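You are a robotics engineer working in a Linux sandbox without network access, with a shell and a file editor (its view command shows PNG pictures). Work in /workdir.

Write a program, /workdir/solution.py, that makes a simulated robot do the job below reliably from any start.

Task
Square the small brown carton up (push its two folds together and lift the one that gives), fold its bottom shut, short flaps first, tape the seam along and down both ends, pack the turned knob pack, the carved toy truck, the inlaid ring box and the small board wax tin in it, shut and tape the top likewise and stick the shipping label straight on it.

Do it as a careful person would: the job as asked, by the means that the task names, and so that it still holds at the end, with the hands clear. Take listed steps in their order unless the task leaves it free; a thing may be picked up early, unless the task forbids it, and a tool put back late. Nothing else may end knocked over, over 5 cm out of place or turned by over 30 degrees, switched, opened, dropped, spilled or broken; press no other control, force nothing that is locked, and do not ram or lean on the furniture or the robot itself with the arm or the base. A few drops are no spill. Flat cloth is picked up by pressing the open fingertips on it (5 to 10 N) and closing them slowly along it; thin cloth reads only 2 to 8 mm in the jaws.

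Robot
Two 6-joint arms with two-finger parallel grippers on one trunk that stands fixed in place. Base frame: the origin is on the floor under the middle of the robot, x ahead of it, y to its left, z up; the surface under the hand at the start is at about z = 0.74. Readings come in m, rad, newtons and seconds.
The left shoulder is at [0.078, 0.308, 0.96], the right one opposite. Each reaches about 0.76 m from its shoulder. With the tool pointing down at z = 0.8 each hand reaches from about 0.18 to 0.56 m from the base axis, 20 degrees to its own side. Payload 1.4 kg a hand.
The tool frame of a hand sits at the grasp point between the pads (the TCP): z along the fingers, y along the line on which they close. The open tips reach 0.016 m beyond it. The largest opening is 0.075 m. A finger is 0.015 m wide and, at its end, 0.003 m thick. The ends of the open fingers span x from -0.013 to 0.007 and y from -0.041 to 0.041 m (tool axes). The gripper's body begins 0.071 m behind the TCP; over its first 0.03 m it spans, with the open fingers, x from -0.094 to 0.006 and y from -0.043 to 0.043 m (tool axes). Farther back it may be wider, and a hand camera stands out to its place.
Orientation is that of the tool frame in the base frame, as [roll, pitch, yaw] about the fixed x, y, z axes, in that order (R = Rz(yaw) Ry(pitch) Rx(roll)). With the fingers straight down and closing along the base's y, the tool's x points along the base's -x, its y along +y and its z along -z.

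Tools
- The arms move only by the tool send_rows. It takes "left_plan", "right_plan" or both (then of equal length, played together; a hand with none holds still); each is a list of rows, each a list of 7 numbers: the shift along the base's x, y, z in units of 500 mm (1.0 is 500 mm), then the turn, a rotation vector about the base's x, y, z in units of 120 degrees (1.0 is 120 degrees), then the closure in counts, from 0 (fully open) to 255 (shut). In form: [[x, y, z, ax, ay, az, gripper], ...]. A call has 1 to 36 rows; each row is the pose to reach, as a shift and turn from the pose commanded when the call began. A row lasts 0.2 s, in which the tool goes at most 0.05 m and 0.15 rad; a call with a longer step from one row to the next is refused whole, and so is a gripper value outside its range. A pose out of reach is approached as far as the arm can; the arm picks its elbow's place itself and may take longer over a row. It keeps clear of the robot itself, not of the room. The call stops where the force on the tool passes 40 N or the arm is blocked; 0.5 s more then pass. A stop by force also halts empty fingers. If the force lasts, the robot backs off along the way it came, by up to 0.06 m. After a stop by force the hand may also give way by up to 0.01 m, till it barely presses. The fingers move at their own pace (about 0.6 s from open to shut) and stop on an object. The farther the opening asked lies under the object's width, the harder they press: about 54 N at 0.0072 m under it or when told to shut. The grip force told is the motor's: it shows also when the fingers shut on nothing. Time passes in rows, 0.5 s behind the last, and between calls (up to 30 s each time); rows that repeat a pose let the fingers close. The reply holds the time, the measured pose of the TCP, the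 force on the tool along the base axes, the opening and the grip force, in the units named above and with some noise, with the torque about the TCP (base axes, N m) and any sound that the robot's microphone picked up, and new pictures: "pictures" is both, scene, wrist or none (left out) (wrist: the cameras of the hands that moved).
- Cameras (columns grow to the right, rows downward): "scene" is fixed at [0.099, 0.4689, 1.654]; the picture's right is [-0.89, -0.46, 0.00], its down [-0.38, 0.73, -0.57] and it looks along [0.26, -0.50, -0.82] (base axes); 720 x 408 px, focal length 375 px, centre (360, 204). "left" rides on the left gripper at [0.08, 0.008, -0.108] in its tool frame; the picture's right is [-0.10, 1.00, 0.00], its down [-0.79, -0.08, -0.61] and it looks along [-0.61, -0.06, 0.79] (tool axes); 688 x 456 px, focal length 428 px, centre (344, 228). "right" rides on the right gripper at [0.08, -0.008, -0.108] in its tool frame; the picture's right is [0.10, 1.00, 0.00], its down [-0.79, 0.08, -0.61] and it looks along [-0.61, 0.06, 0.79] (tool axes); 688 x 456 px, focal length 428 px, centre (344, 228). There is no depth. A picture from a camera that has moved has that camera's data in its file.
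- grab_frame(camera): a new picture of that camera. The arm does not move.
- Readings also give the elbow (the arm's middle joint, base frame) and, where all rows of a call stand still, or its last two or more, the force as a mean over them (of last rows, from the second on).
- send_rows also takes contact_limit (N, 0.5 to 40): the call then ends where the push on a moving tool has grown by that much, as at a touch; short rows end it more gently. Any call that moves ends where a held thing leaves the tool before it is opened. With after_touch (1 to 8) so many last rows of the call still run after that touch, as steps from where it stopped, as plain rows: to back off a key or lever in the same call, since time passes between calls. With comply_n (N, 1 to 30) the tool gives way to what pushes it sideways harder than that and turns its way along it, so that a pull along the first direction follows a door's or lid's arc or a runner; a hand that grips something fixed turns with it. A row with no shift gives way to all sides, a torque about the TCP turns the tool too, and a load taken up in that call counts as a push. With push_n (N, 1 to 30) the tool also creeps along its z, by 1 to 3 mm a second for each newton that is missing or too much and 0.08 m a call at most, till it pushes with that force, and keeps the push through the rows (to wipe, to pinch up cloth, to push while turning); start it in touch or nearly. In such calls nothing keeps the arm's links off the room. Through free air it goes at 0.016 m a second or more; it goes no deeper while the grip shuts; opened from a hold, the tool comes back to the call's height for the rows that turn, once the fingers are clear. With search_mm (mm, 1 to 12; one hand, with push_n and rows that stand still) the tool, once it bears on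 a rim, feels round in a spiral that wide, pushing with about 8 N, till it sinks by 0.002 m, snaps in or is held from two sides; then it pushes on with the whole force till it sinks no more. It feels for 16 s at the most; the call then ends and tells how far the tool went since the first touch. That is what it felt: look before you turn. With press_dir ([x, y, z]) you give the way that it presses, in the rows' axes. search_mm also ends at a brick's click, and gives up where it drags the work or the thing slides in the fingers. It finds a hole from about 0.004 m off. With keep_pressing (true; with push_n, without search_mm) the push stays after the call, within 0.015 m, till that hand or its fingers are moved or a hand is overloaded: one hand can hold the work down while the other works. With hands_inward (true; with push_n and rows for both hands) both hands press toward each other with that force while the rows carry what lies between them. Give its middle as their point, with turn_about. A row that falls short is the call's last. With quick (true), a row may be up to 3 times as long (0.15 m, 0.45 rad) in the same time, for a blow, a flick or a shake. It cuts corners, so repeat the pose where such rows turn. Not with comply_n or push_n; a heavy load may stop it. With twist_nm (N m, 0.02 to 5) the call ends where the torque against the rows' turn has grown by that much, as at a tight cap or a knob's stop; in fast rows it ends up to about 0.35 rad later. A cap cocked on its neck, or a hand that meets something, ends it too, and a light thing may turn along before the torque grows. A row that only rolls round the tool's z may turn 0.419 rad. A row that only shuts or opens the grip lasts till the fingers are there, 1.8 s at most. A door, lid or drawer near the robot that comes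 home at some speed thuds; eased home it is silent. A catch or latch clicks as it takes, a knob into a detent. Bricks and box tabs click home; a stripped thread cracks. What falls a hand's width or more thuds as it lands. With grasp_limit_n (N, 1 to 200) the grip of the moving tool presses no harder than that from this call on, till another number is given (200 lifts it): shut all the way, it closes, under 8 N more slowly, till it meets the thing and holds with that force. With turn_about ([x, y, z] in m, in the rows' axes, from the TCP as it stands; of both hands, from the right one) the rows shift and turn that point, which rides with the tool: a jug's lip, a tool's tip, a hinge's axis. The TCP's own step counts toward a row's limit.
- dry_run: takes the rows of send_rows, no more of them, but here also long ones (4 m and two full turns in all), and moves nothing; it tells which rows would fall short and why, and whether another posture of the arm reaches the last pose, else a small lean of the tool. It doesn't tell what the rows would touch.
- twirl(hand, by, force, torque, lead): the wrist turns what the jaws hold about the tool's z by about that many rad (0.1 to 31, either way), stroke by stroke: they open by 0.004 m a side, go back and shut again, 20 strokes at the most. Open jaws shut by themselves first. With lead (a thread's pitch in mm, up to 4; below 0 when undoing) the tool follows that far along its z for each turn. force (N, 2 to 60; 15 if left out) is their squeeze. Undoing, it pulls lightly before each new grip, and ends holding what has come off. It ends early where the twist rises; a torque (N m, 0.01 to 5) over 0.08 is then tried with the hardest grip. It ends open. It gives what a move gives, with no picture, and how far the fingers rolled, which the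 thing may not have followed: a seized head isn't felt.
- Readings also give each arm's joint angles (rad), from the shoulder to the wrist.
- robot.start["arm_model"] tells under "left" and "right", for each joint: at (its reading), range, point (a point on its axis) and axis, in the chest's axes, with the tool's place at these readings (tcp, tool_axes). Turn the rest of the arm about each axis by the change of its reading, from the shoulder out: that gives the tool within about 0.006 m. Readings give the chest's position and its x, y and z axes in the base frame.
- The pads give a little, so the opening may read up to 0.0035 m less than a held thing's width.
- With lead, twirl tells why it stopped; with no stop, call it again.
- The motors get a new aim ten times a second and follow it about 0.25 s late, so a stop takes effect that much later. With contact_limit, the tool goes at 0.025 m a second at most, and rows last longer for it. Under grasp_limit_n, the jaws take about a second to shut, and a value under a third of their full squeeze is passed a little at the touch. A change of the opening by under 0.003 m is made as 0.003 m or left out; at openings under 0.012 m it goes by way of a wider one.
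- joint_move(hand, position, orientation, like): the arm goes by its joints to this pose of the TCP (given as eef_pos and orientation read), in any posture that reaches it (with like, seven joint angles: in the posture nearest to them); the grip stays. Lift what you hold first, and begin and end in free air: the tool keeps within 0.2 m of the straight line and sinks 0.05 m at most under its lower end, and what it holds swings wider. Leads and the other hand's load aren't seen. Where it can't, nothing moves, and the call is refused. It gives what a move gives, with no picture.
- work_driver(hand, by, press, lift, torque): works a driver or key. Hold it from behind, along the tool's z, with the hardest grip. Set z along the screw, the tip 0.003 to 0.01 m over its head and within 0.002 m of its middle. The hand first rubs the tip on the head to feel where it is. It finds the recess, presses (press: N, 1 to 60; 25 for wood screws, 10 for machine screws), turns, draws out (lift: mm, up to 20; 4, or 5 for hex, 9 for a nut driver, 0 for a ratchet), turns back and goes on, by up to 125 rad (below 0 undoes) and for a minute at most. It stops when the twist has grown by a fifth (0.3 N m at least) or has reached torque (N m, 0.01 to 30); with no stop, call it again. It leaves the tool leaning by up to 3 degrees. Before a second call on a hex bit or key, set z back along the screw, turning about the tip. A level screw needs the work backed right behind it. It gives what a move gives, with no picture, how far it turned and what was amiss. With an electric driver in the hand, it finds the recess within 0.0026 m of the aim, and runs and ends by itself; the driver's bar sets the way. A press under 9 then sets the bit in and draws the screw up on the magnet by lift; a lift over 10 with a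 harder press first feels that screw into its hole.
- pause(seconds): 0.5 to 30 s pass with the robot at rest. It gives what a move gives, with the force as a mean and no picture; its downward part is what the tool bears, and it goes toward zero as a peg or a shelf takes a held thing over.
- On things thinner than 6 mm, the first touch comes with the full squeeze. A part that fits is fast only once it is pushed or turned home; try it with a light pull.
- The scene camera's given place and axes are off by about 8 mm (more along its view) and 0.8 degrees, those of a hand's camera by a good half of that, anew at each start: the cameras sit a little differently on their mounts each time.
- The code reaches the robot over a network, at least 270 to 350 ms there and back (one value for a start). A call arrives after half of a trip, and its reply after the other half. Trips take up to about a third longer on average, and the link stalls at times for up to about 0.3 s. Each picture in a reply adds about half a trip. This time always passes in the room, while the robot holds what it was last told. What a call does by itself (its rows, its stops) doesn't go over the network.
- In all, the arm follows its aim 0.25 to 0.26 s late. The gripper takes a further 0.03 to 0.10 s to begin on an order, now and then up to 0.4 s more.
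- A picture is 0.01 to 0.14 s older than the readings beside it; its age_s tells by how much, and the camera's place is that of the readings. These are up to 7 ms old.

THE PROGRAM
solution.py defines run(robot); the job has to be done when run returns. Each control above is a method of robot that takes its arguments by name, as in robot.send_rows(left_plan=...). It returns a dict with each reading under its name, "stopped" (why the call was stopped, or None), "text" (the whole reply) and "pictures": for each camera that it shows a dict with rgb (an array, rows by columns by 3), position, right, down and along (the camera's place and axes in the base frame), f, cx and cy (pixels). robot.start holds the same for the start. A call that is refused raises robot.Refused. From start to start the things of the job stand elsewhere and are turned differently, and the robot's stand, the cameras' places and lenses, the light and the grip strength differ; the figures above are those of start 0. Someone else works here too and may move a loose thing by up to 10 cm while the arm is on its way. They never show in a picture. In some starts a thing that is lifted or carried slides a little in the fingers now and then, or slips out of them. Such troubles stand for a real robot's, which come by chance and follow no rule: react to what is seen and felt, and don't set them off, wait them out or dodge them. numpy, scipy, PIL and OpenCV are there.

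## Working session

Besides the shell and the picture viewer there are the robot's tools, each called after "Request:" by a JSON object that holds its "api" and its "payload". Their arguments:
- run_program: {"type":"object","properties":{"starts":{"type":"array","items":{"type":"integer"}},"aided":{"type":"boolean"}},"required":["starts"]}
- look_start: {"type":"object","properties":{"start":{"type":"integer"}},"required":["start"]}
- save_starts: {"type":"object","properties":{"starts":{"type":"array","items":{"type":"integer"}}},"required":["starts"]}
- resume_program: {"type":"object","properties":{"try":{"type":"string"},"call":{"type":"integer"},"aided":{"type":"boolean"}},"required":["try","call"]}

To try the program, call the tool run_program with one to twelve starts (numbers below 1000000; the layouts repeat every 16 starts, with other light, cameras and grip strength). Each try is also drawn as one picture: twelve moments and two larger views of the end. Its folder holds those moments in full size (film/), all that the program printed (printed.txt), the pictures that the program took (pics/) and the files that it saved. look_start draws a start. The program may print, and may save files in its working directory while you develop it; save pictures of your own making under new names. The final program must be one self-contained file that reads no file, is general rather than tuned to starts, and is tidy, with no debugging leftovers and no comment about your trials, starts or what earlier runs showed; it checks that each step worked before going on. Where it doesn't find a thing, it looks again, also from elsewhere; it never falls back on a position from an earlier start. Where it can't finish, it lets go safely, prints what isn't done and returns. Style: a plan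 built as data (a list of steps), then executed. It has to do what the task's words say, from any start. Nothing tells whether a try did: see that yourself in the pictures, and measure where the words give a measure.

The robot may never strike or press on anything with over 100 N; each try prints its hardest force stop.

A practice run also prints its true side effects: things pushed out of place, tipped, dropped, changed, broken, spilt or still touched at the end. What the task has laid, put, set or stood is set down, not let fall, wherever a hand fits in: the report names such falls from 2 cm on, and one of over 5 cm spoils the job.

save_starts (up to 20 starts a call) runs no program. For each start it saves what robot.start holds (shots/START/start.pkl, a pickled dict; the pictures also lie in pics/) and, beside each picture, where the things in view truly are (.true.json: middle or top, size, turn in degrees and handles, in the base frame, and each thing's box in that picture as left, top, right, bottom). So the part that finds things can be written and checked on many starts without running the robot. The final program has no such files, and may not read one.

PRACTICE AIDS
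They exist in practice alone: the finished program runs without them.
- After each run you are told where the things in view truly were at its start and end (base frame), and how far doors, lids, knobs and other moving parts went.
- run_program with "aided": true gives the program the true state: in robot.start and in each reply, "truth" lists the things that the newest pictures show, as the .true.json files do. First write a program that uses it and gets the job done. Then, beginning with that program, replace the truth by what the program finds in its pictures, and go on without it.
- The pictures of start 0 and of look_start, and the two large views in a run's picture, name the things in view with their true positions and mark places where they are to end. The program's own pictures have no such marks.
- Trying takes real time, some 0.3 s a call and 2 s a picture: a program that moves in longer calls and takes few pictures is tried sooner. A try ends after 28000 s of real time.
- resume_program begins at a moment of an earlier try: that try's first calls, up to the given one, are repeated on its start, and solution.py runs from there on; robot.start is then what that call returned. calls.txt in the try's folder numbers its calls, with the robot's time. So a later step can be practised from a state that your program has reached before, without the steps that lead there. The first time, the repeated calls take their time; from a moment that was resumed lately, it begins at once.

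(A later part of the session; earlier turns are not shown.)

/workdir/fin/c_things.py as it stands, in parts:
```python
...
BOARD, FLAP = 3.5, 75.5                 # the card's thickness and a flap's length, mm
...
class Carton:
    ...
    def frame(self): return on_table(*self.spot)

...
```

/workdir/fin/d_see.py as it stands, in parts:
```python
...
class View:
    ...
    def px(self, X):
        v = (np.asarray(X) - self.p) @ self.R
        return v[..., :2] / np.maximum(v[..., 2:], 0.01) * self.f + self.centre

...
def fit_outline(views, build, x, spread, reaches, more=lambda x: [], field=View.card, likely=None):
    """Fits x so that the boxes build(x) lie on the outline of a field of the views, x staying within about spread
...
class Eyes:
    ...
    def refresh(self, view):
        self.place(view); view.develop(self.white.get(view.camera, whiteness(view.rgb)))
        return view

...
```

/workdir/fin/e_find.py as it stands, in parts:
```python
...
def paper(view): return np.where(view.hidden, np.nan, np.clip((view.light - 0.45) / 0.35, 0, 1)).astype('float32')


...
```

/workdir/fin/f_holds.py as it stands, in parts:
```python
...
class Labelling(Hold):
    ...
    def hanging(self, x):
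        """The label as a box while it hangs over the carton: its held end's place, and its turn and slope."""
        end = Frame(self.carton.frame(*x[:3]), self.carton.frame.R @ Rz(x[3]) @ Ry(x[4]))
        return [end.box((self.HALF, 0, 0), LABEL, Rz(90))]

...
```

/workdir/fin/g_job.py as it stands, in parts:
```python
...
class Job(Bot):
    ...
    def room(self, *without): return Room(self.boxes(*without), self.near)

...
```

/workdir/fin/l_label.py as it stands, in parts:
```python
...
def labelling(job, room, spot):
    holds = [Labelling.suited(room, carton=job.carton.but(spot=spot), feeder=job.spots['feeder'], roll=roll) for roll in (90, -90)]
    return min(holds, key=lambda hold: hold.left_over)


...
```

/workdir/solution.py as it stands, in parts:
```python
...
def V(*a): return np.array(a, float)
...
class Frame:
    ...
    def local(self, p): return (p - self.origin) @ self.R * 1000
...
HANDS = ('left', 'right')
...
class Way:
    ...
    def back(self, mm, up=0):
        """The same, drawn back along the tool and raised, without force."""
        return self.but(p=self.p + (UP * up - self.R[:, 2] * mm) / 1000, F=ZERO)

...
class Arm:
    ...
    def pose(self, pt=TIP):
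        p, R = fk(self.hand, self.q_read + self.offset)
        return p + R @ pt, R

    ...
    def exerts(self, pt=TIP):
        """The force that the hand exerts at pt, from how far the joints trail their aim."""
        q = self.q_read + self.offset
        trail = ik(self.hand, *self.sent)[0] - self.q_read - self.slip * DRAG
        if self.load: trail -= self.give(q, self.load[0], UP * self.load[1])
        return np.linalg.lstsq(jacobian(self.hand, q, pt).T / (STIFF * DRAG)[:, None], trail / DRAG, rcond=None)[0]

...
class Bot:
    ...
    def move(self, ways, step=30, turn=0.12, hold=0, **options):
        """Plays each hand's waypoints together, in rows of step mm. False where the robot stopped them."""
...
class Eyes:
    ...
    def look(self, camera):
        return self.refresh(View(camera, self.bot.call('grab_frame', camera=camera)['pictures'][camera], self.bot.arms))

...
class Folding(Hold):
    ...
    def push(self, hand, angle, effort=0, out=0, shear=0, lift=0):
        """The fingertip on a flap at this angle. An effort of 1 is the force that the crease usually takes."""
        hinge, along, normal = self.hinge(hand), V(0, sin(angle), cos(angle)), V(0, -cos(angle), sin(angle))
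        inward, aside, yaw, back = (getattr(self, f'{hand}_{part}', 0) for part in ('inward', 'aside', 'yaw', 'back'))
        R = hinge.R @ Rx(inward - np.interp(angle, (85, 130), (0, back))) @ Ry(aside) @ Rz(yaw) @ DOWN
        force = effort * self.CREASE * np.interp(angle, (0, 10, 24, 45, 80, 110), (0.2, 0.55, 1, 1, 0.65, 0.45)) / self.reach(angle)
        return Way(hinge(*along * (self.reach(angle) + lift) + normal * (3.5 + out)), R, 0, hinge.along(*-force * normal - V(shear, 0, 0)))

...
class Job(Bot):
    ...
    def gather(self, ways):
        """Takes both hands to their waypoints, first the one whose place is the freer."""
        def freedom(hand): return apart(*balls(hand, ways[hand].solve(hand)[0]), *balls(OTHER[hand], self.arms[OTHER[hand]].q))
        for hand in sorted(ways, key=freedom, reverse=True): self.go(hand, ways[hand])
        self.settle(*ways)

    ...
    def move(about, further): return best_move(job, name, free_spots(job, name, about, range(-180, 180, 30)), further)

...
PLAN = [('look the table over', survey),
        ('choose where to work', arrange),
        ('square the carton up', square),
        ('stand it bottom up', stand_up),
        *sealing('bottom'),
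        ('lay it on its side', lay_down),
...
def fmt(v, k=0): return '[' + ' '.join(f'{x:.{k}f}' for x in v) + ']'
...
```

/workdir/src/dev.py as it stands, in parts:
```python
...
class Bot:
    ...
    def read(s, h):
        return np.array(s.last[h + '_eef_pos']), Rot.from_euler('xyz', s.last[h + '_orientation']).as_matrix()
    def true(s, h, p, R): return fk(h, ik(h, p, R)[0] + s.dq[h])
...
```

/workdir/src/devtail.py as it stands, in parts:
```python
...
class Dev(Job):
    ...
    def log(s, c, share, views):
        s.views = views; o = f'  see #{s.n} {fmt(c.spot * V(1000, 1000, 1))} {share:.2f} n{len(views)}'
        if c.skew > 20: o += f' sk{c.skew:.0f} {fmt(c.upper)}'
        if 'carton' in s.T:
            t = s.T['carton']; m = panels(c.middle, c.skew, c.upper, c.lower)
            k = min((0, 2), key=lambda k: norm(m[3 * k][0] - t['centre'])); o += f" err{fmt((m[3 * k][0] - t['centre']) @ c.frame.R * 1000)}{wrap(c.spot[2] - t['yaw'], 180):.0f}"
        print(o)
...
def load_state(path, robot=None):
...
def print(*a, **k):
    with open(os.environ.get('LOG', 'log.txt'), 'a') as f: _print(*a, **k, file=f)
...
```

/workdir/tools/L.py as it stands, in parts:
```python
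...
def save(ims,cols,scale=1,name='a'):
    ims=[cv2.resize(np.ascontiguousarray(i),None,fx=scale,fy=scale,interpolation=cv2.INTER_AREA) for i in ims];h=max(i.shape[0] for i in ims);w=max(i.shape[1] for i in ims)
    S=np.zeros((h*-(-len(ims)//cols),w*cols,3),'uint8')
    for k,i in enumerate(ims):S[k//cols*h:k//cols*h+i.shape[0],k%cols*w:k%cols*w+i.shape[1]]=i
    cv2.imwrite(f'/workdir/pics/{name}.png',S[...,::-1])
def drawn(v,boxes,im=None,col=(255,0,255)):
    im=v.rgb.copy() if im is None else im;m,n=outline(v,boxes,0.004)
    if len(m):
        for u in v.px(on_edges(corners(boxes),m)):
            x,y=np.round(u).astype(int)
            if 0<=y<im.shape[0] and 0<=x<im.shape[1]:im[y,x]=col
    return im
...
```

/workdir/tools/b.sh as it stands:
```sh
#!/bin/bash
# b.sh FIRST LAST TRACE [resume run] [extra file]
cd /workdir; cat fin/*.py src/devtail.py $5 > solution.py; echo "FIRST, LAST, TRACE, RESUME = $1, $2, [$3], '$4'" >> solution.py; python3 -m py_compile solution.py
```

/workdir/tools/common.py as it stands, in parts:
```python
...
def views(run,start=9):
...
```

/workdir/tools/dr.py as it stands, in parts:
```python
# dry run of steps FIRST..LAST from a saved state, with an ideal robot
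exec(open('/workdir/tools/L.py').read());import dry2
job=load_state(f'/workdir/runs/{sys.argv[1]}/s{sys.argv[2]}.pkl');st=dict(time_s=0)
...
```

```bash
cd /workdir; cat > tools/lg.py <<'E'
import sys,re
# lg.py RUN FROMSTEP TOSTEP: log with repeats collapsed
run,a,b=sys.argv[1],int(sys.argv[2]),int(sys.argv[3]);k=0
for l in open(f'/workdir/runs/{run}/log.txt'):
    l=l.rstrip('\n');m=re.match(r'(\d+) [a-z]',l)
    if a<=k<=b and 'heard: rip' not in l:
        if ';' in l:
            p=[x.strip() for x in l.split(';')];o=[]
            for x in p:
                if o and o[-1][0].split(']')[0]==x.split(']')[0]: o[-1][1]+=1
                else: o.append([x,1])
            l='; '.join(x+(f' x{n}' if n>1 else '') for x,n in o)
        print(l[:int(sys.argv[4]) if len(sys.argv)>4 else 1500])
    if m: k=int(m.group(1))+1
E
for s in 16 17 21 23; do echo == $s; python3 tools/lg.py 094_start$s 4 4 900| head -8; done
```

```text
== 16
  ShortFolding 15 36 26 -2 -32 15 -5 -18 -107 10 | 0.6
[-2 -6] [1.3 -0.1] [-6 1]; [14 12] [1.5 1.1] [-6 4] 16 14; [31 32] [1.2 0.8] [-3 2] 34 30; [48 52] [1.1 0.7] [-5 -4] 50 51; [59 63] [1.1 1.0] [-6 -5] 58 63; [71 87] [0.6 0.8] [-7 -8] 70 86; [76 107] [0.5 1.1] [-8 -10] 74 110; [79 113] [0.7 1.0] [-7 -11] 77 117; [79 116] [0.9 1.0] [-6 -12] 77 120; [80 116] [0.9 0.9] [-6 -12] 77 120 x5; [80 117] [1.1 0.7] [-6 -12] 78 121 x2; [81 117] [1.2 0.7] [-6 -12] 78 121; [80 117] [1.2 0.7] [-5 -12] 78 121; [81 117] [1.2 0.7] [-5 -12] 78 121 x2; [82 117] [1.1 0.7] [-5 -12] 79 121 x4; [63 76] [0.2 0.0] [-3 -6] 63 77; [72 100] [0.7 0.7] [-4 -8] 71 101; [78 111] [0.7 0.8] [-5 -9] 77 114; [81 115] [1.0 0.9] [-4 -10] 78 118; [81 116] [1.1 0.9] [-4 -10] 78 120; [82 117] [1.1 0.8] [-4 -10] 79 121; [82 118] [1.2 0.9] [-3 -10] 79 121; [82 119] [1.3 0.8] [-3 -10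] 80 122 x2; [83 119] [1.5 0.6] [-2 -10] 80 122 x2; [85 119] [1.6 0.7] [-1 -10] 81 122; [85 120] [1.7
  TROUBLE #284 fold_pair: a flap does not stay folded
  see #296 [417 -89 -42] 0.69 n5 sk85 [-2 84 -0 84] err[-2 8 0]1
  ShortFolding 13 36 27 -3 -28 14 -3 -18 -106 10 | 0.9
[-5 -3] [1.4 -0.7] [-0 1] 48 75; [22 34] [0.5 -0.0] [-10 -2] 48 75; [43 74] [0.3 0.0] [-4 -16] 48 75; [61 93] [0.6 0.3] [-0 -15] 57 93; [77 102] [0.5 1.0] [-1 -14] 73 102; [85 107] [0.9 1.7] [-2 -8] 80 106; [86 124] [1.3 1.2] [-2 -8] 82 122; [86 126] [1.6 1.0] [-2 -9] 82 125; [87 127] [1.8 0.8] [-1 -9] 82 125; [68 74] [0.3 0.2] [2 -5] 63 78; [82 101] [0.9 0.4] [-2 -10] 78 100; [88 116] [1.1 0.9] [-3 -10] 84 114; [92 123] [1.2 1.0] [-4 -12] 88 121; [97 126] [1.2 0.9] [-4 -12] 94 123; [101 129] [1.3 1.0] [-4 -12] 97 126; [108 131] [1.3 1.3] [-4 -11] 106 127; [119 140] [1.3 1.3] [-5 -11] 119 135; [132 152] [1.2 1.3] [-6 -9] 135 146; [134 153] [1.4 1.2] [-5 -8] 136 148; [134 155] [1.5 1.1] [-5 -7] 136 150 x2; [135 155] [1.6 0.9] [-5 -7] 136 150; [135 154] [1.7 0.8] [-4 -7] 136 150; see #338 [422 -89 -41] 0.83 n5 sk89 [0 84 -0 84] err[2 7 0]1
4 fold the short bottom flaps #338 cpu17 real968 
== 17
  ShortFolding 9 37 23 -5 -32 14 -3 -10 -111 15 | 0.2
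[-6 -5] [-0.3 0.2] [1 2]; [12 13] [1.2 1.0] [2 4] 14 13; [27 29] [1.0 0.8] [3 3] 29 28; [43 47] [0.7 0.6] [2 -4] 44 46; [58 62] [0.7 0.8] [-1 -4] 56 62; [74 82] [0.4 0.6] [-6 -6] 70 80; [85 100] [0.3 1.0] [-7 -8] 81 98; [86 119] [0.8 0.8] [-6 -11] 82 117; [87 120] [0.9 0.8] [-5 -11] 83 118 x3; [88 120] [1.1 0.6] [-5 -11] 83 119 x13; [68 74] [0.1 -0.1] [-1 -3] 66 74; [83 99] [0.5 0.1] [-4 -8] 80 98; [87 116] [0.8 0.6] [-4 -10] 83 115; [88 119] [1.0 0.8] [-4 -10] 84 118; [88 120] [1.1 0.7] [-4 -10] 84 118; [89 119] [1.2 0.8] [-3 -10] 85 118; [90 120] [1.2 0.9] [-3 -10] 85 119; [90 121] [1.3 0.7] [-3 -10] 85 120 x2; [91 121] [1.3 0.7] [-3 -10] 86 120 x2; [90 122] [1.3 0.9] [-3 -10] 86 120; [91 122] [1.3 0.9] [-3 -10] 86 120 x11; [91 123] [1.3 0.7] [-3 -10] 86 122; [69 73] [-0.0 -0.1] [1 -4] 67 74; [85 96] [0.6 0.3] [-2 -7] 82 94; [88 115] [0.9 0.6] [-3 -10] 84 114; [90 121] [1.0 0.6] [-3 -1
  TROUBLE #276 fold_pair: a flap does not stay folded
  see #288 [404 -158 -48] 0.79 n5 sk87 [1 84 0 84] err[-12 -10 0]0
  ShortFolding 9 36 26 -5 -28 14 -1 -11 -106 14 | 0.5
#290 NOTE None ['right hand out of reach, approached as far as the arm can: row 22 (row 22: joint 4 at its end (1 is at the shoulder); sh']
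[-7 -2] [2.1 -0.6] [-3 5] 54 74; [20 34] [1.0 -0.2] [-12 -3] 54 74; [41 72] [0.6 -0.2] [-8 -17] 54 74; [59 90] [0.8 0.1] [3 -15] 56 89; [76 104] [0.9 0.4] [3 -16] 72 102; [88 115] [1.2 0.8] [-0 -15] 84 113; [89 119] [1.7 1.3] [-0 -10] 85 117; [91 124] [2.0 1.1] [0 -10] 86 121; [66 79] [0.7 -0.4] [6 -7] 62 79; [81 105] [1.2 0.3] [1 -11] 76 103; [89 117] [1.6 0.6] [-0 -13] 85 116; [92 124] [2.0 0.8] [-0 -13] 88 121; [66 76] [0.7 -0.1] [5 -6] 61 77; [81 100] [1.3 0.5] [1 -10] 76 98; [92 116] [1.6 0.6] [-1 -12] 88 113; [100 125] [1.8 0.7] [-3 -14] 98 121; [114 132] [1.6 0.8] [-4 -14] 114 127; [135 139] [1.5 1.0] [-5 -13] 138 133; [141 145] [1.6 1.0] [-1 -11] 140 148; see #325 [405 -157 -45] 0.81 n5 sk90 [-0 84 -2 84] err[-11 -9 0]1
4 fold the short bottom flaps #325 cpu13 real915 
== 21
  ShortFolding 16 38 23 -4 -36 16 -8 -16 -107 6 | 0.2
[-2 -6] [5.5 0.4] [-13 1]; [19 32] [1.7 0.0] [-20 0]; [42 72] [1.3 -0.1] [-23 -15]; [60 95] [1.5 -0.1] [-5 -15]; [92 108] [1.0 0.1] [11 -13]; [128 135] [0.3 0.0] [2 -4]; [163 166] [-0.6 0.0] [1 1]; see #210 [344 -66 -38] 0.78 n5 sk82 [1 2 -4 7] err[3 3 0]0
  TROUBLE #210 fold_pair: a flap does not stay folded
  see #222 [346 -63 -38] 0.70 n5 sk84 [-0 4 -1 -1] err[5 6 0]0
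  ShortFolding 8 37 20 -5 -39 16 0 -10 -99 14 | 0.2
  TROUBLE #222 fold_pair: the right arm cannot reach [ 0.461 -0.142  1.003]
  see #234 [344 -66 -38] 0.77 n5 sk83 [0 2 -5 -1] err[4 2 0]0
  ShortFolding 8 37 19 -5 -40 16 0 -10 -99 14 | 0.2
== 23
  ShortFolding 15 36 26 -3 -30 15 -3 -18 -106 10 | 0.6
[-5 -5] [-0.1 0.1] [1 1]; [13 11] [1.0 1.1] [1 3] 15 13; [28 30] [0.9 0.8] [2 3] 30 31; [44 47] [0.8 0.8] [0 -4] 44 48; [58 59] [0.9 0.9] [-3 -3] 56 61; [73 80] [0.4 0.7] [-7 -5] 70 80; [81 97] [0.5 1.2] [-8 -6] 78 97; [81 120] [0.9 0.7] [-7 -10] 78 122; [82 119] [0.9 0.6] [-7 -10] 78 122 x2; [82 120] [0.9 0.5] [-6 -10] 79 122 x2; [83 120] [0.8 0.6] [-6 -10] 79 122; [83 119] [0.7 0.5] [-6 -10] 80 122; [83 120] [0.7 0.6] [-6 -9] 80 122 x8; [83 119] [0.8 0.6] [-6 -9] 80 121 x2; [65 77] [0.1 -0.1] [-2 -5] 62 80; [79 104] [0.6 0.4] [-4 -9] 76 106; [82 116] [1.0 0.8] [-4 -9] 79 117; [84 118] [1.0 0.7] [-3 -9] 81 120; [85 119] [1.2 0.8] [-3 -9] 82 120 x3; [86 119] [1.5 0.8] [-2 -10] 83 121; [87 121] [1.5 0.6] [-2 -10] 83 123; [88 121] [1.4 0.5] [-2 -11] 84 123 x2; [88 122] [1.4 0.8] [-1 -10] 85 123; [88 121] [1.4 0.8] [-1 -10] 85 123 x4; [89 122] [1.6 0.7] [-1 -10] 85 123; [88 122] [1.6 0.7] [
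  TROUBLE #292 fold_pair: a flap does not stay folded
  see #304 [410 -86 -41] 0.75 n5 sk89 [0 84 -0 84] err[-3 -4 0]-1
  ShortFolding 16 37 25 -5 -29 16 -2 -19 -103 9 | 0.3
[-2 -3] [-1.0 -0.5] [2 2] 84; [24 34] [-0.0 -0.0] [-10 -1] 84; [49 75] [-0.2 -0.0] [-6 -16] 84; [79 101] [-0.2 0.1] [4 -16] 84 102; [105 125] [0.3 0.8] [-1 -15] 107 124; [117 141] [0.8 1.0] [-5 -10] 123 136; [125 152] [0.9 1.0] [-5 -7] 130 144; [132 153] [1.0 0.8] [-5 -5] 140 146 x4; [133 153] [1.5 0.7] [-5 -5] 140 146 x3; see #334 [418 -85 -39] 0.81 n5 sk88 [-2 84 -3 84] err[-3 -3 0]-0
4 fold the short bottom flaps #334 cpu16 real885 
```

```bash
cd /workdir; for s in 16 17 18 19 20 21 22 23; do echo == $s; grep -E "^[0-9]+ " runs/094_start$s/log.txt | awk '{print $1, $(NF-2), $NF}' | tr '\n' ';'; echo; done; python3 tools/lg.py 094_start20 4 4 700;  python3 tools/lg.py 094_start22 4 4 700; python3 - <<'E'
import json,glob
f=sorted(glob.glob('/workdir/shots/*/pics/*scene*.true.json'))[:1] or sorted(glob.glob('/workdir/shots/0/**/*.json',recursive=True))
print(f[:3])
t=json.load(open(f[0]))
for x in (t if isinstance(t,list) else t.get('things',t)):
    if 'carton' in x['name']: print({k:v for k,v in x.items() if k!='box'})
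E
```

```text
== 16
0 #39 real103;1 #39 real131;2 #171 real508;3 #190 real569;4 #338 real968;5 #361 real1049;6 #431 real1321;7 #488 real1521;8 #504 real1583;9 #568 real1790;10 #606 real1927;11 #627 real2004;12 #649 real2065;13 #776 real2359;14 #799 real2419;15 #858 real2631;16 #858 real2632;17 #884 real2743;
== 17
0 #40 real103;1 #40 real202;2 #118 real427;3 #134 real488;4 #325 real915;5 #346 real977;6 #501 real1540;7 #558 real1715;8 #592 real1827;9 #649 real2027;10 #684 real2123;11 #724 real2224;12 #764 real2312;13 #797 real2394;14 #823 real2465;15 #902 real2714;16 #902 real2715;17 #927 real2805;
== 18
0 #37 real101;1 #37 real160;2 #133 real458;3 #150 real514;4 #337 real911;5 #360 real984;6 #439 real1249;7 #510 real1464;8 #527 real1524;9 #596 real1726;10 #646 real1881;11 #679 real2000;12 #712 real2097;13 #744 real2176;14 #767 real2238;15 #823 real2420;16 #823 real2423;17 #849 real2512;
== 19
0 #44 real126;1 #44 real232;
== 20
0 #34 real89;1 #34 real116;2 #196 real559;3 #213 real622;4 #251 real753;5 #275 real840;6 #344 real1100;7 #398 real1295;8 #416 real1353;9 #481 real1559;10 #529 real1712;11 #566 real1835;12 #605 real1956;13 #648 real2086;14 #673 real2168;15 #810 real2619;16 #810 real2620;17 #841 real2751;
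== 21
0 #39 real98;1 #39 real125;2 #167 real467;3 #186 real529;
== 22
0 #39 real102;1 #39 real196;2 #154 real515;3 #172 real576;4 #250 real765;5 #274 real845;6 #340 real1101;7 #396 real1266;8 #427 real1364;9 #465 real1477;10 #501 real1579;11 #541 real1701;12 #563 real1768;13 #594 real1863;14 #619 real1950;
== 23
0 #39 real105;1 #39 real165;2 #148 real447;3 #167 real504;4 #334 real885;5 #356 real951;6 #425 real1193;7 #481 real1363;8 #497 real1411;9 #552 real1574;10 #607 real1740;11 #646 real1858;12 #670 real1929;13 #724 real2064;14 #751 real2140;
  ShortFolding 25 35 26 -4 -25 15 -4 -22 -110 10 | 1.2
[-7 -6] [-0.5 0.3] [3 0]; [11 12] [1.5 1.1] [1 3] 14 12; [22 25] [1.2 1.0] [2 4] 24 24; [36 35] [0.9 1.0] [2 3] 38 35; [51 48] [0.9 0.9] [-1 1] 51 50; [68 63] [0.6 0.7] [-5 -1] 66 66; [81 86] [0.3 0.6] [-6 -5] 80 87; [89 103] [0.4 1.1] [-7 -7] 87 107; [94 118] [0.5 1.3] [-6 -7] 92 123; [99 128] [0.5 1.2] [-7 -8] 96 134; [101 131] [0.5 1.1] [-5 -8] 99 138; [105 134] [0.6 1.1] [-6 -8] 102 140; [109 135] [0.7 1.1] [-6 -8] 106 141; [112 142] [0.7 1.0] [-6 -6] 109 148; [115 142] [0.7 1.1] [-6 -6] 112 148; [117 142] [0.8 1.1] [-6 -6] 113 148; [119 143] [0.8 1.1] [-5 -6] 115 148; [123 143] [0.7 1.2] [-6 -6] 120 148; [130 143] [0.7 1.3] [-7 -6] 126 148; [137 143] [0.8 1.3] [-6 -6] 134 148; [141 144]
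4 fold the short bottom flaps #251 cpu11 real753 
  ShortFolding 11 37 25 -4 -35 16 -7 -14 -106 8 | 0.3
[-7 -7] [-0.3 0.5] [2 1]; [13 10] [1.0 1.3] [2 3] 14 13; [26 26] [0.9 0.9] [3 3] 26 27; [40 40] [0.8 0.8] [1 -0] 40 41; [53 47] [1.1 0.9] [-1 3] 51 49; [73 64] [0.6 0.6] [-5 -1] 69 64; [82 85] [0.7 0.4] [-6 -5] 80 83; [83 103] [1.0 0.9] [-5 -7] 81 99; [85 115] [1.1 1.1] [-4 -9] 82 111; [85 116] [1.2 1.2] [-4 -10] 82 113; [86 118] [1.3 1.2] [-4 -10] 83 114; [86 119] [1.4 1.2] [-3 -10] 83 116; [87 120] [1.6 1.1] [-2 -10] 84 116; [87 121] [1.7 1.0] [-2 -10] 84 118; [67 75] [0.3 -0.2] [2 -5] 65 75; [83 101] [0.6 0.2] [-3 -10] 81 98; [89 118] [0.9 0.7] [-4 -11] 87 114; [94 121] [1.0 0.8] [-4 -12] 92 118; [96 122] [1.2 1.1] [-3 -11] 94 119; [105 126] [1.2 1.2] [-4 -11] 104 122; [113 132] [1.3 1.4]
4 fold the short bottom flaps #250 cpu9 real765 
['/workdir/shots/0/pics/000_scene.true.json']
{'name': 'small brown carton', 'centre': [0.506, -0.221, 0.742], 'size': [0.22, 0.101, 0.004], 'yaw': -89.0, 'tilt': 0, 'foot_top_z': [0.74, 0.743]}
{'name': 'small brown carton inside', 'top': [0.461, -0.222, 0.818], 'size': [0.208, 0.138], 'yaw': -89.0}
{'name': 'small brown carton left bottom flap', 'centre': [0.42, -0.188, 0.748], 'handles': [[0.391, -0.212, 0.749]], 'moves': 'turns', 'axis': [0.02, -1.0, 0.03], 'pivot': [0.458, -0.187, 0.748], 'now': 0.0, 'shut_open': [90.0, 0.0]}
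{'name': 'small brown carton front bottom flap', 'centre': [0.417, -0.223, 0.742], 'handles': [[0.386, -0.188, 0.742]], 'moves': 'turns', 'axis': [-0.02, 1.0, 0.0], 'pivot': [0.455, -0.222, 0.742], 'now': 0.0, 'shut_open': [90.0, 0.0]}
{'name': 'small brown carton left wall', 'centre': [0.505, -0.186, 0.748], 'moves': 'turns', 'axis': [-1.0, -0.02, 0.0], 'pivot': [0.507, -0.261, 0.749], 'now': 2.0, 'shut_open': [90.0, 0.0]}
{'name': 'small brown carton back bottom flap', 'centre': [0.42, -0.373, 0.751], 'handles': [[0.391, -0.409, 0.751]], 'moves': 'turns', 'axis': [0.02, -1.0, 0.0], 'pivot': [0.459, -0.372, 0.751], 'now': 0.0, 'shut_open': [90.0, 0.0]}
{'name': 'small brown carton back wall', 'centre': [0.509, -0.371, 0.751], 'moves': 'turns', 'axis': [-1.0, -0.02, 0.0], 'pivot': [0.512, -0.481, 0.749], 'now': 178.0, 'shut_open': [90.0, 0.0]}
{'name': 'small brown carton left top flap', 'centre': [0.59, -0.184, 0.748], 'handles': [[0.62, -0.183, 0.748]], 'moves': 'turns', 'axis': [-0.02, 1.0, -0.03], 'pivot': [0.552, -0.185, 0.748], 'now': 0.0, 'shut_open': [90.0, 0.0]}
{'name': 'small brown carton front top flap', 'centre': [0.595, -0.219, 0.742], 'handles': [[0.624, -0.218, 0.742]], 'moves': 'turns', 'axis': [0.02, -1.0, 0.0], 'pivot': [0.556, -0.22, 0.742], 'now': 0.0, 'shut_open': [90.0, 0.0]}
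{'name': 'small brown carton back top flap', 'centre': [0.598, -0.369, 0.751], 'handles': [[0.628, -0.368, 0.751]], 'moves': 'turns', 'axis': [-0.02, 1.0, 0.0], 'pivot': [0.56, -0.37, 0.751], 'now': 0.0, 'shut_open': [90.0, 0.0]}
```

```bash
cd /workdir; cat > /tmp/e1.py <<'E'

def full(job):
    T = job.T
    return ' '.join(f"{''.join(w[0] for w in n.split()[1:-1])}{'W' if 'wall' in n else ''}={t['now']:.1f}" for n, t in sorted(T.items()) if 'now' in t and ('bottom' in n or 'left wall' in n))
def exp(job):
    hold = job.hold(ShortFolding)
    def pushes(*steps): return {hand: [hold.push(hand, *step) for step in steps] for hand in HANDS}
    def tell(t):
        at = job.carton.frame
        print(t, full(job), *[f"{h[0]}{fmt(at.local(a.pose()[0]))} F{fmt(a.exerts() @ at.R, 1)}" for h, a in job.arms.items()], fmt(V(*job.T['carton']['centre']) * 1000), job.T['carton']['yaw'])
    job.gather({hand: hold.push(hand, 0, 0, 24).back(0, 30) for hand in HANDS})
    job.move(pushes((0, 0, 24), (0, 0, 5)), step=15); tell('start')
    for a in (13, 26, 39, 52, 62): job.move(pushes((a, 0.9)), step=5); tell(a)
    for shear in (2.8, 0, -2, 1.4, 4.5):
        for a in (70, 78, 86, 94, 102):
            job.move(pushes((a, 1.0, 0, shear)), step=5, hold=1); tell(f'shear {shear} {a}')
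        if shear == 2.8:
            for c in ('scene', 'left', 'right'): job.eyes.look(c)
        job.move(pushes((80, 0.8), (62, 0.6)), step=8); tell('back')
    raise SystemExit
PLAN[4] = ('exp', exp)
def work(job, step, *a):
    try: step(job, *a)
    except SystemExit: pass
    return True
E
tools/b.sh 4 4 "" 094_start23 /tmp/e1.py; tail -3 solution.py; sed -n 165,170p runs/094_start23/calls.txt | cut -c1-150
```

```text
    except SystemExit: pass
    return True
FIRST, LAST, TRACE, RESUME = 4, 4, [], '094_start23'
165 410.0 s send_rows
166 410.3 s grab_frame
167 411.0 s grab_frame
168 420.8 s send_rows
169 428.0 s send_rows
170 429.7 s send_rows
```

Request:
{"api": "resume_program", "payload": {"try": "094_start23", "call": 167, "aided": true}}

```text
start 23: the program ran to its end; ended at 486 s after 42 calls; force stops 0; side effects: gp carton left bottom is still touched; gp carton right bottom is still touched; picture: runs/096_start23/film.png
truly, at the start (base frame, m): small brown carton middle [0.423, -0.136, 0.742], turned -75.0 degrees; turned knob pack middle [0.542, 0.285, 0.758], turned -17.0 degrees; small brown carton inside top [0.38, -0.148, 0.818], turned -75.0 degrees; carved toy truck middle [0.421, 0.213, 0.759], turned -109.0 degrees; inlaid ring box middle [0.457, 0.074, 0.759], turned -75.0 degrees; small board wax tin middle [0.356, 0.052, 0.755], turned -132.0 degrees; shipping label middle [0.64, 0.112, 0.815], turned -67.0 degrees; small brown carton left bottom flap middle [0.332, -0.125, 0.748], turned to 0.0 degrees (shut 90.0, open 0.0); small brown carton front bottom flap middle [0.338, -0.16, 0.742], turned to 0.0 degrees (shut 90.0, open 0.0); small brown carton left wall middle [0.414, -0.102, 0.748],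 turned to 2.0 degrees (shut 90.0, open 0.0); small brown carton left top flap middle [0.496, -0.08, 0.748], turned to 0.0 degrees (shut 90.0, open 0.0); small brown carton back bottom flap middle [0.377, -0.304, 0.751], turned to 0.0 degrees (shut 90.0, open 0.0); small brown carton front top flap middle [0.509, -0.112, 0.742], turned to 0.0 degrees (shut 90.0, open 0.0); small brown carton back wall middle [0.463, -0.28, 0.751], turned to 178.0 degrees (shut 90.0, open 0.0); small brown carton back top flap middle [0.549, -0.257, 0.751], turned to 0.0 degrees (shut 90.0, open 0.0); label feeder middle [0.664, 0.123, 0.777], turned -67.0 degrees
truly, at the end (base frame, m): small brown carton middle [0.358, -0.142, 0.866], turned -43.0 degrees; turned knob pack middle [0.542, 0.285, 0.758], turned -17.0 degrees; small brown carton inside top [0.411, -0.086, 0.911], turned -43.0 degrees; carved toy truck middle [0.421, 0.213, 0.759], turned -109.0 degrees; inlaid ring box middle [0.458, 0.12, 0.759], turned -75.0 degrees; small board wax tin middle [0.356, 0.098, 0.755], turned -131.0 degrees; shipping label middle [0.64, 0.112, 0.815], turned -67.0 degrees; small brown carton left bottom flap middle [0.357, -0.037, 0.928], turned to 67.8 degrees (shut 90.0, open 0.0); small brown carton right bottom flap middle [0.468, -0.138, 0.919], turned to 81.6 degrees (shut 90.0, open 0.0); small brown carton back bottom flap middle [0.469, -0.034, 0.955], turned to -1.3 degrees (shut 90.0, open 0.0); small brown carton left wall middle [0.332, -0.012, 0.866], turned to 87.5 degrees (shut 90.0, open 0.0); small brown carton right wall middle [0.495, -0.165, 0.866], turned to 87.5 degrees (shut 90.0, open 0.0); small brown carton front bottom flap middle [0.358, -0.142, 0.955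], turned to 0.7 degrees (shut 90.0, open 0.0); small brown carton back wall middle [0.468, -0.035, 0.866], turned to 92.5 degrees (shut 90.0, open 0.0); small brown carton right top flap middle [0.494, -0.165, 0.782], turned to -0.0 degrees (shut 90.0, open 0.0); small brown carton back top flap middle [0.468, -0.035, 0.778], turned to 0.5 degrees (shut 90.0, open 0.0)
truly, parts that move: small brown carton left bottom flap turns from 90 (shut) to 0 (open) degrees: 0 at the start, 0 to 100.3 on the way, 67.8 at the end; small brown carton front bottom flap turns from 90 (shut) to 0 (open) degrees: 0 at the start, -2 to 1.7 on the way, 0.7 at the end; small brown carton left wall turns from 90 (shut) to 0 (open) degrees: 2 at the start, 2 to 135 on the way, 87.5 at the end; small brown carton left top flap turns from 90 (shut) to 0 (open) degrees: 0 at the start, 0 to 0 on the way, 0 at the end; small brown carton back bottom flap turns from 90 (shut) to 0 (open) degrees: 0 at the start, -11.5 to 0.9 on the way, -1.3 at the end; small brown carton front top flap turns from 90 (shut) to 0 (open) degrees: 0 at the start, -0.4 to 1.8 on the way, 0.3 at the end; small brown carton back wall turns from 90 (shut) to 0 (open) degrees: 178 at the start, 45 to 178 on the way, 92.5 at the end; small brown carton back top flap turns from 90 (shut) to 0 (open) degrees: 0 at the start, 0 to 0.9 on the way, 0.5 at the end
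done
```

```bash
cd /workdir; cat runs/096_start23/log.txt; ls runs/096_start23/pics | tail -4
```

```text
  ShortFolding 15 36 26 -3 -30 15 -3 -18 -106 10 | 0.6
start bb=0.9 fb=0.2 lb=0.4 lW=85.2 rb=1.4 l[-121 14 231] F[0.2 0.1 -0.0] r[122 16 231] F[-0.0 0.0 -0.2] [357 -140 866] -41.0
13 bb=0.9 fb=0.2 lb=15.1 lW=84.9 rb=13.7 l[-101 14 231] F[2.8 0.2 -0.4] r[106 17 229] F[-3.7 -1.1 -0.0] [355 -138 866] -41.0
26 bb=-0.5 fb=0.1 lb=28.3 lW=84.8 rb=33.8 l[-88 13 226] F[4.4 0.3 -1.7] r[87 17 223] F[-4.5 -1.8 0.3] [355 -137 866] -41.0
39 bb=-2.1 fb=-1.2 lb=41.0 lW=84.8 rb=47.9 l[-77 12 218] F[3.4 0.3 -2.6] r[75 15 216] F[-3.6 -0.7 -1.9] [356 -137 866] -41.0
52 bb=-3.0 fb=-2.0 lb=50.9 lW=85.2 rb=57.0 l[-69 13 210] F[2.7 0.5 -3.4] r[70 16 208] F[-2.9 -0.5 -3.4] [357 -137 866] -41.0
62 bb=-3.2 fb=-1.8 lb=57.8 lW=86.0 rb=65.5 l[-64 13 204] F[1.7 0.5 -3.8] r[67 16 200] F[-2.1 -0.3 -4.1] [358 -138 866] -41.0
shear 2.8 70 bb=-1.4 fb=-1.5 lb=70.0 lW=92.5 rb=83.3 l[-60 23 193] F[-1.6 1.8 -1.7] r[60 3 183] F[-1.4 -2.2 -2.6] [358 -141 866] -45.0
shear 2.8 78 bb=-1.4 fb=-1.5 lb=76.2 lW=92.4 rb=88.3 l[-59 22 187] F[-2.1 1.8 -1.9] r[60 3 178] F[-0.7 -1.7 -3.2] [358 -140 866] -46.0
shear 2.8 86 bb=-1.4 fb=-1.3 lb=78.8 lW=92.4 rb=93.5 l[-58 22 185] F[-2.4 2.0 -2.4] r[61 2 173] F[0.0 -1.2 -3.9] [358 -140 866] -46.0
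shear 2.8 94 bb=-1.4 fb=-0.9 lb=79.9 lW=92.4 rb=105.3 l[-61 23 183] F[-0.9 2.0 -4.5] r[63 2 165] F[0.8 -1.1 -4.0] [357 -141 866] -46.0
shear 2.8 102 bb=-1.4 fb=-0.7 lb=81.5 lW=92.5 rb=108.1 l[-64 23 181] F[0.5 2.0 -6.0] r[64 2 162] F[1.6 -0.3 -5.1] [358 -141 866] -46.0
back bb=-1.4 fb=-0.7 lb=66.0 lW=91.6 rb=77.8 l[-68 19 195] F[0.6 -0.6 -1.1] r[59 7 190] F[-0.6 0.2 -0.1] [358 -140 866] -45.0
shear 0 70 bb=-1.4 fb=-0.7 lb=72.3 lW=91.6 rb=88.7 l[-66 18 189] F[0.3 -0.4 -3.0] r[57 7 178] F[-0.7 -0.6 -0.9] [357 -141 866] -45.0
shear 0 78 bb=-1.3 fb=-0.7 lb=80.2 lW=91.6 rb=94.7 l[-65 18 183] F[-0.3 -0.5 -3.2] r[57 7 173] F[0.0 0.1 -1.7] [357 -141 866] -45.0
shear 0 86 bb=-1.3 fb=-0.6 lb=80.4 lW=91.5 rb=104.4 l[-65 18 182] F[1.0 -0.4 -5.1] r[59 6 165] F[0.3 -0.3 -1.0] [357 -141 866] -45.0
shear 0 94 bb=-1.3 fb=-0.3 lb=82.9 lW=91.4 rb=111.1 l[-65 16 180] F[0.1 0.0 -5.1] r[61 6 160] F[0.9 0.2 -1.6] [357 -142 866] -44.0
shear 0 102 bb=-1.3 fb=-0.0 lb=85.7 lW=91.6 rb=117.2 l[-65 15 177] F[-0.0 0.4 -5.2] r[64 6 155] F[1.3 0.5 -1.7] [358 -144 866] -44.0
back bb=-1.3 fb=-0.0 lb=68.7 lW=91.5 rb=78.9 l[-68 15 192] F[-0.4 0.0 -0.2] r[59 7 190] F[-0.4 0.2 -0.4] [359 -144 866] -44.0
shear -2 70 bb=-1.3 fb=-0.0 lb=73.8 lW=89.6 rb=84.8 l[-67 10 187] F[0.5 -1.3 -2.9] r[56 12 183] F[-0.5 1.1 -1.8] [358 -143 866] -43.0
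shear -2 78 bb=-1.3 fb=-0.0 lb=82.2 lW=89.4 rb=92.4 l[-65 9 181] F[-0.3 -1.2 -2.7] r[56 12 176] F[0.1 1.0 -1.6] [358 -143 866] -43.0
shear -2 86 bb=-1.3 fb=-0.0 lb=88.9 lW=89.1 rb=99.6 l[-64 9 176] F[-0.3 -1.3 -3.3] r[57 13 169] F[0.7 1.1 -1.5] [358 -143 866] -42.0
shear -2 94 bb=-1.3 fb=-0.1 lb=92.8 lW=88.1 rb=107.0 l[-64 7 173] F[-1.2 -1.0 -3.4] r[60 14 163] F[1.1 0.5 -1.4] [358 -143 866] -41.0
shear -2 102 bb=-1.3 fb=-0.1 lb=96.7 lW=87.7 rb=111.6 l[-64 6 169] F[-2.1 -0.6 -2.9] r[62 14 159] F[1.8 1.4 -2.6] [358 -145 866] -41.0
back bb=-1.3 fb=-0.1 lb=68.9 lW=88.1 rb=80.2 l[-67 11 192] F[-1.3 0.7 0.5] r[58 10 189] F[-0.3 -0.3 0.0] [358 -145 866] -41.0
shear 1.4 70 bb=-1.3 fb=-0.1 lb=78.1 lW=89.5 rb=89.5 l[-67 15 184] F[-1.3 1.4 -1.2] r[54 4 178] F[-0.3 -1.0 -1.5] [357 -146 866] -42.0
shear 1.4 78 bb=-1.3 fb=-0.1 lb=85.2 lW=89.5 rb=96.2 l[-66 15 179] F[-1.1 1.4 -1.8] r[56 3 171] F[0.2 -0.9 -1.6] [357 -146 866] -42.0
shear 1.4 86 bb=-1.3 fb=-0.1 lb=92.3 lW=89.5 rb=106.1 l[-66 15 173] F[-1.8 1.4 -1.8] r[58 3 162] F[0.3 -1.8 -0.3] [357 -146 866] -42.0
shear 1.4 94 bb=-1.3 fb=-0.1 lb=95.8 lW=89.6 rb=111.3 l[-66 15 171] F[-2.1 1.5 -2.2] r[59 3 158] F[1.1 -1.2 -1.3] [357 -146 866] -42.0
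shear 1.4 102 bb=-1.3 fb=-0.1 lb=100.3 lW=89.6 rb=115.2 l[-66 15 167] F[-2.3 1.5 -2.4] r[61 3 154] F[1.8 -0.6 -2.2] [357 -146 866] -42.0
back bb=-1.3 fb=-0.1 lb=71.8 lW=89.4 rb=80.1 l[-67 14 189] F[-1.3 0.3 1.1] r[56 6 189] F[-0.2 0.1 0.1] [358 -145 866] -42.0
shear 4.5 70 bb=-1.3 fb=0.2 lb=76.4 lW=92.4 rb=91.1 l[-68 32 185] F[-0.2 1.9 -2.1] r[52 -5 176] F[-0.2 -2.7 -1.2] [353 -141 866] -48.0
shear 4.5 78 bb=-1.3 fb=0.5 lb=76.8 lW=92.5 rb=101.5 l[-68 32 184] F[1.1 2.3 -3.7] r[52 -8 166] F[0.3 -2.8 -0.2] [353 -142 866] -48.0
shear 4.5 86 bb=-1.3 fb=1.3 lb=78.8 lW=92.5 rb=111.1 l[-68 32 182] F[0.7 2.7 -3.9] r[55 -9 157] F[0.6 -2.7 0.3] [353 -142 866] -48.0
shear 4.5 94 bb=-1.3 fb=1.6 lb=79.6 lW=92.6 rb=112.4 l[-66 31 181] F[0.1 2.7 -4.7] r[57 -9 155] F[1.2 -1.7 -2.4] [355 -144 866] -48.0
shear 4.5 102 bb=-1.3 fb=1.7 lb=79.7 lW=92.6 rb=114.1 l[-66 32 181] F[-0.5 2.6 -5.3] r[60 -9 154] F[2.0 -1.0 -4.2] [356 -145 866] -47.0
back bb=-1.3 fb=0.7 lb=68.7 lW=87.5 rb=81.6 l[-69 20 190] F[0.2 -0.9 -0.2] r[57 7 187] F[-0.2 0.2 -0.1] [358 -142 866] -43.0
4 exp #209 cpu2 real490 
218_left.json
218_left.png
219_right.json
219_right.png
```

```bash
cd /workdir; python3 tools/lg.py 094_start22 8 10 300; sed -n 440,452p runs/094_start22/calls.txt; ls runs/094_start22/pics | tr '\n' ' ' | cut -c1-3000 | tr ' ' '\n' | grep png | tr '\n' ' ' | tail -c 300; python3 - <<'E'
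import json,glob
t=json.load(open('/workdir/shots/0/pics/000_scene.true.json'))
for x in t:
    if 'carton' not in x['name']: print({k:v for k,v in x.items() if k!='box'})
E
```

```text
  gun #396 0.0 r0[380 -561 49][385 -620 -20]
  Raising 4 42 21 87 0.30 0.00 0.00 | 0.3
  see #427 [413 -141 -37] 0.90 n5 sk90 [2 0 -3 -0] err[0 -6 2]-1
8 stand it on its bottom #427 cpu4 real1364 
  knob #427 2.3 l40[579 214 -156][265 0 90]
  #449 heard: crack
  knob pack miss [1 1 1]
  see #465 [412 -144 -36] 0.93 n3 sk90 [2 1 -3 -2] err[1 -8 2]-0
9 pack the knob pack #465 cpu6 real1477 
  toy  #465 1.0 l10[361 191 99][265 80 90]
  toy truck miss [-0 1 0]
  see #501 [412 -145 -37] 0.91 n3 sk90 [4 1 -3 -4] err[2 -9 2]-1
10 pack the toy truck #501 cpu2 real1579 
440 1045.2 s send_rows
441 1046.8 s send_rows
442 1048.5 s send_rows
443 1050.1 s send_rows
444 1054.5 s send_rows
445 1060.4 s send_rows
446 1060.8 s grab_frame
447 1062.6 s send_rows
448 1064.8 s send_rows
449 1066.6 s send_rows
450 1068.4 s send_rows
451 1075.4 s send_rows
452 1076.6 s send_rows
right.png 473_scene.png 476_left.png 492_right.png 509_right.png 511_right.png 512_scene.png 515_left.png 529_right.png 546_right.png 548_right.png 549_scene.png 552_left.png 568_right.png 587_right.png 589_right.png 590_scene.png 592_right.png 609_right.png 611_right.png 612_scene.png 635_left.png Traceback (most recent call last):
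  File "<stdin>", line 4, in <module>
TypeError: string indices must be integers, not 'str'
```

View /workdir/runs/094_start22/film.png

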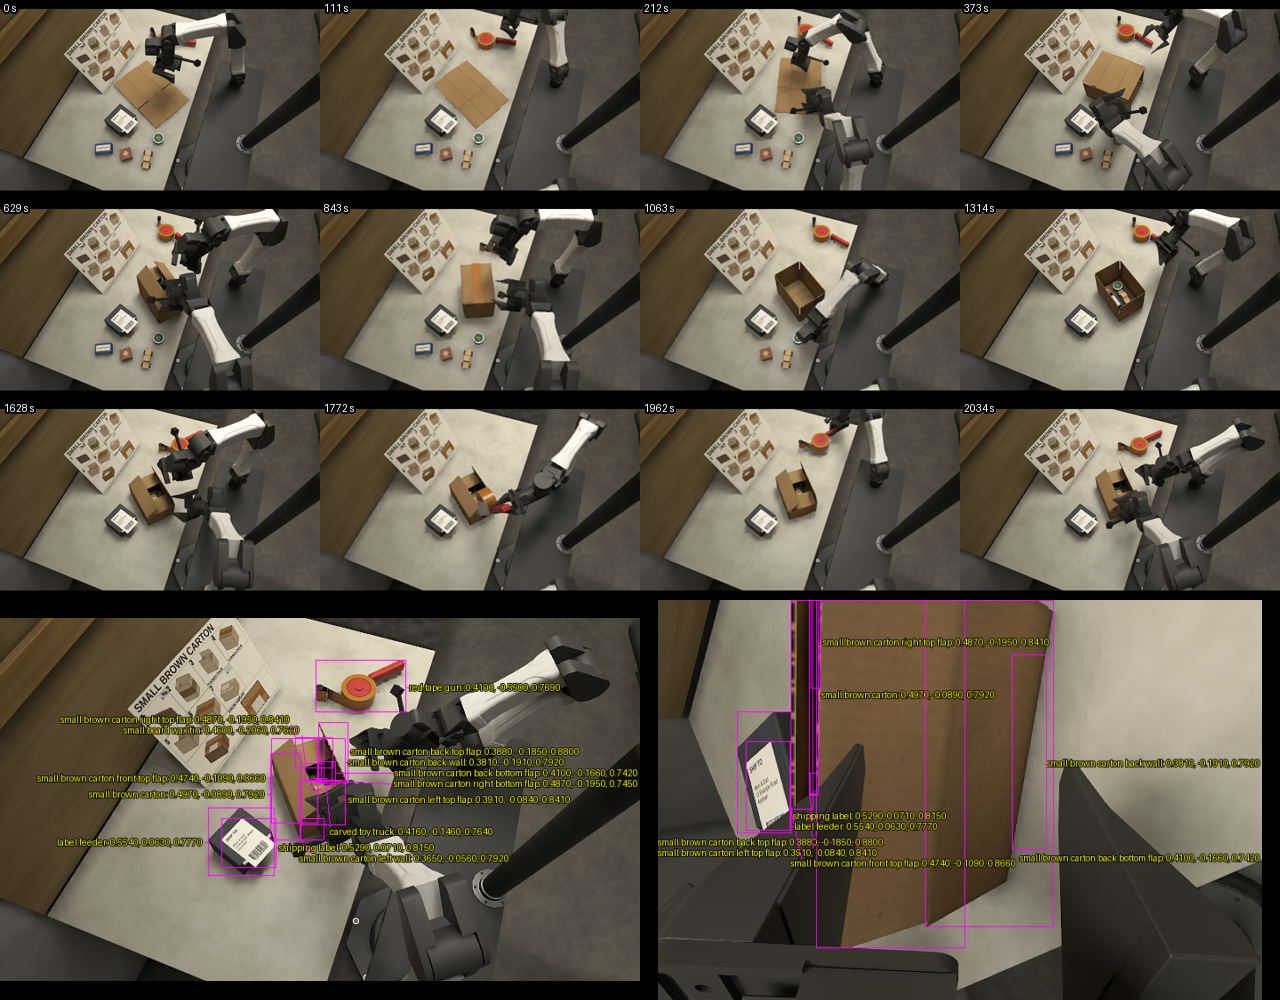

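```bash
cd /workdir; cat > /tmp/v1.py <<'E'
exec(open('/workdir/tools/L.py').read())
ims=[]
for s in (17,18):
    job=load_state(f'/workdir/runs/094_start{s}/fail.pkl');views=[job.eyes.refresh(v) for v in job.views]
    hold=labelling(job,job.room('carton'),job.carton.spot)
    x0=V(-hold.HALF,0,job.carton.rim+BOARD,0,0)
    x,share=fit_outline(views,hold.hanging,x0,V(10,10,.5,8,.5),(24,14,6,4),field=paper)
    print(x,share,len(views))
    for v in views[:2]:
        ims+= [drawn(v,hold.hanging(x)),np.repeat((np.nan_to_num(paper(v))*255).astype('uint8')[...,None],3,2)]
        c=v.px(job.carton.frame(0,0,108)).astype(int);d=v.px(job.carton.frame(0,60,108)).astype(int)
        print(v.light[c[1],c[0]],v.light[d[1],d[0]],v.brown[c[1],c[0]],v.brown[d[1],d[0]])
save(ims,4,0.5)
E
python3 /tmp/v1.py
```

```text
[-5.65570332e+01 -3.99940133e+00  1.07991360e+02  1.99656946e-01
 -1.21187484e-04] 0.025252525252525252 5
1.1552527 0.83568853 0.0 0.9331369
1.1218642 0.8525702 0.0 0.91684407
[-4.87580005e+01 -9.13218704e-01  1.07942379e+02 -1.15995693e+00
  6.54864507e-02] 0.13513513513513514 5
1.0838857 0.80564964 0.0 0.88826287
1.1932969 0.8019802 0.0 0.9286822
```

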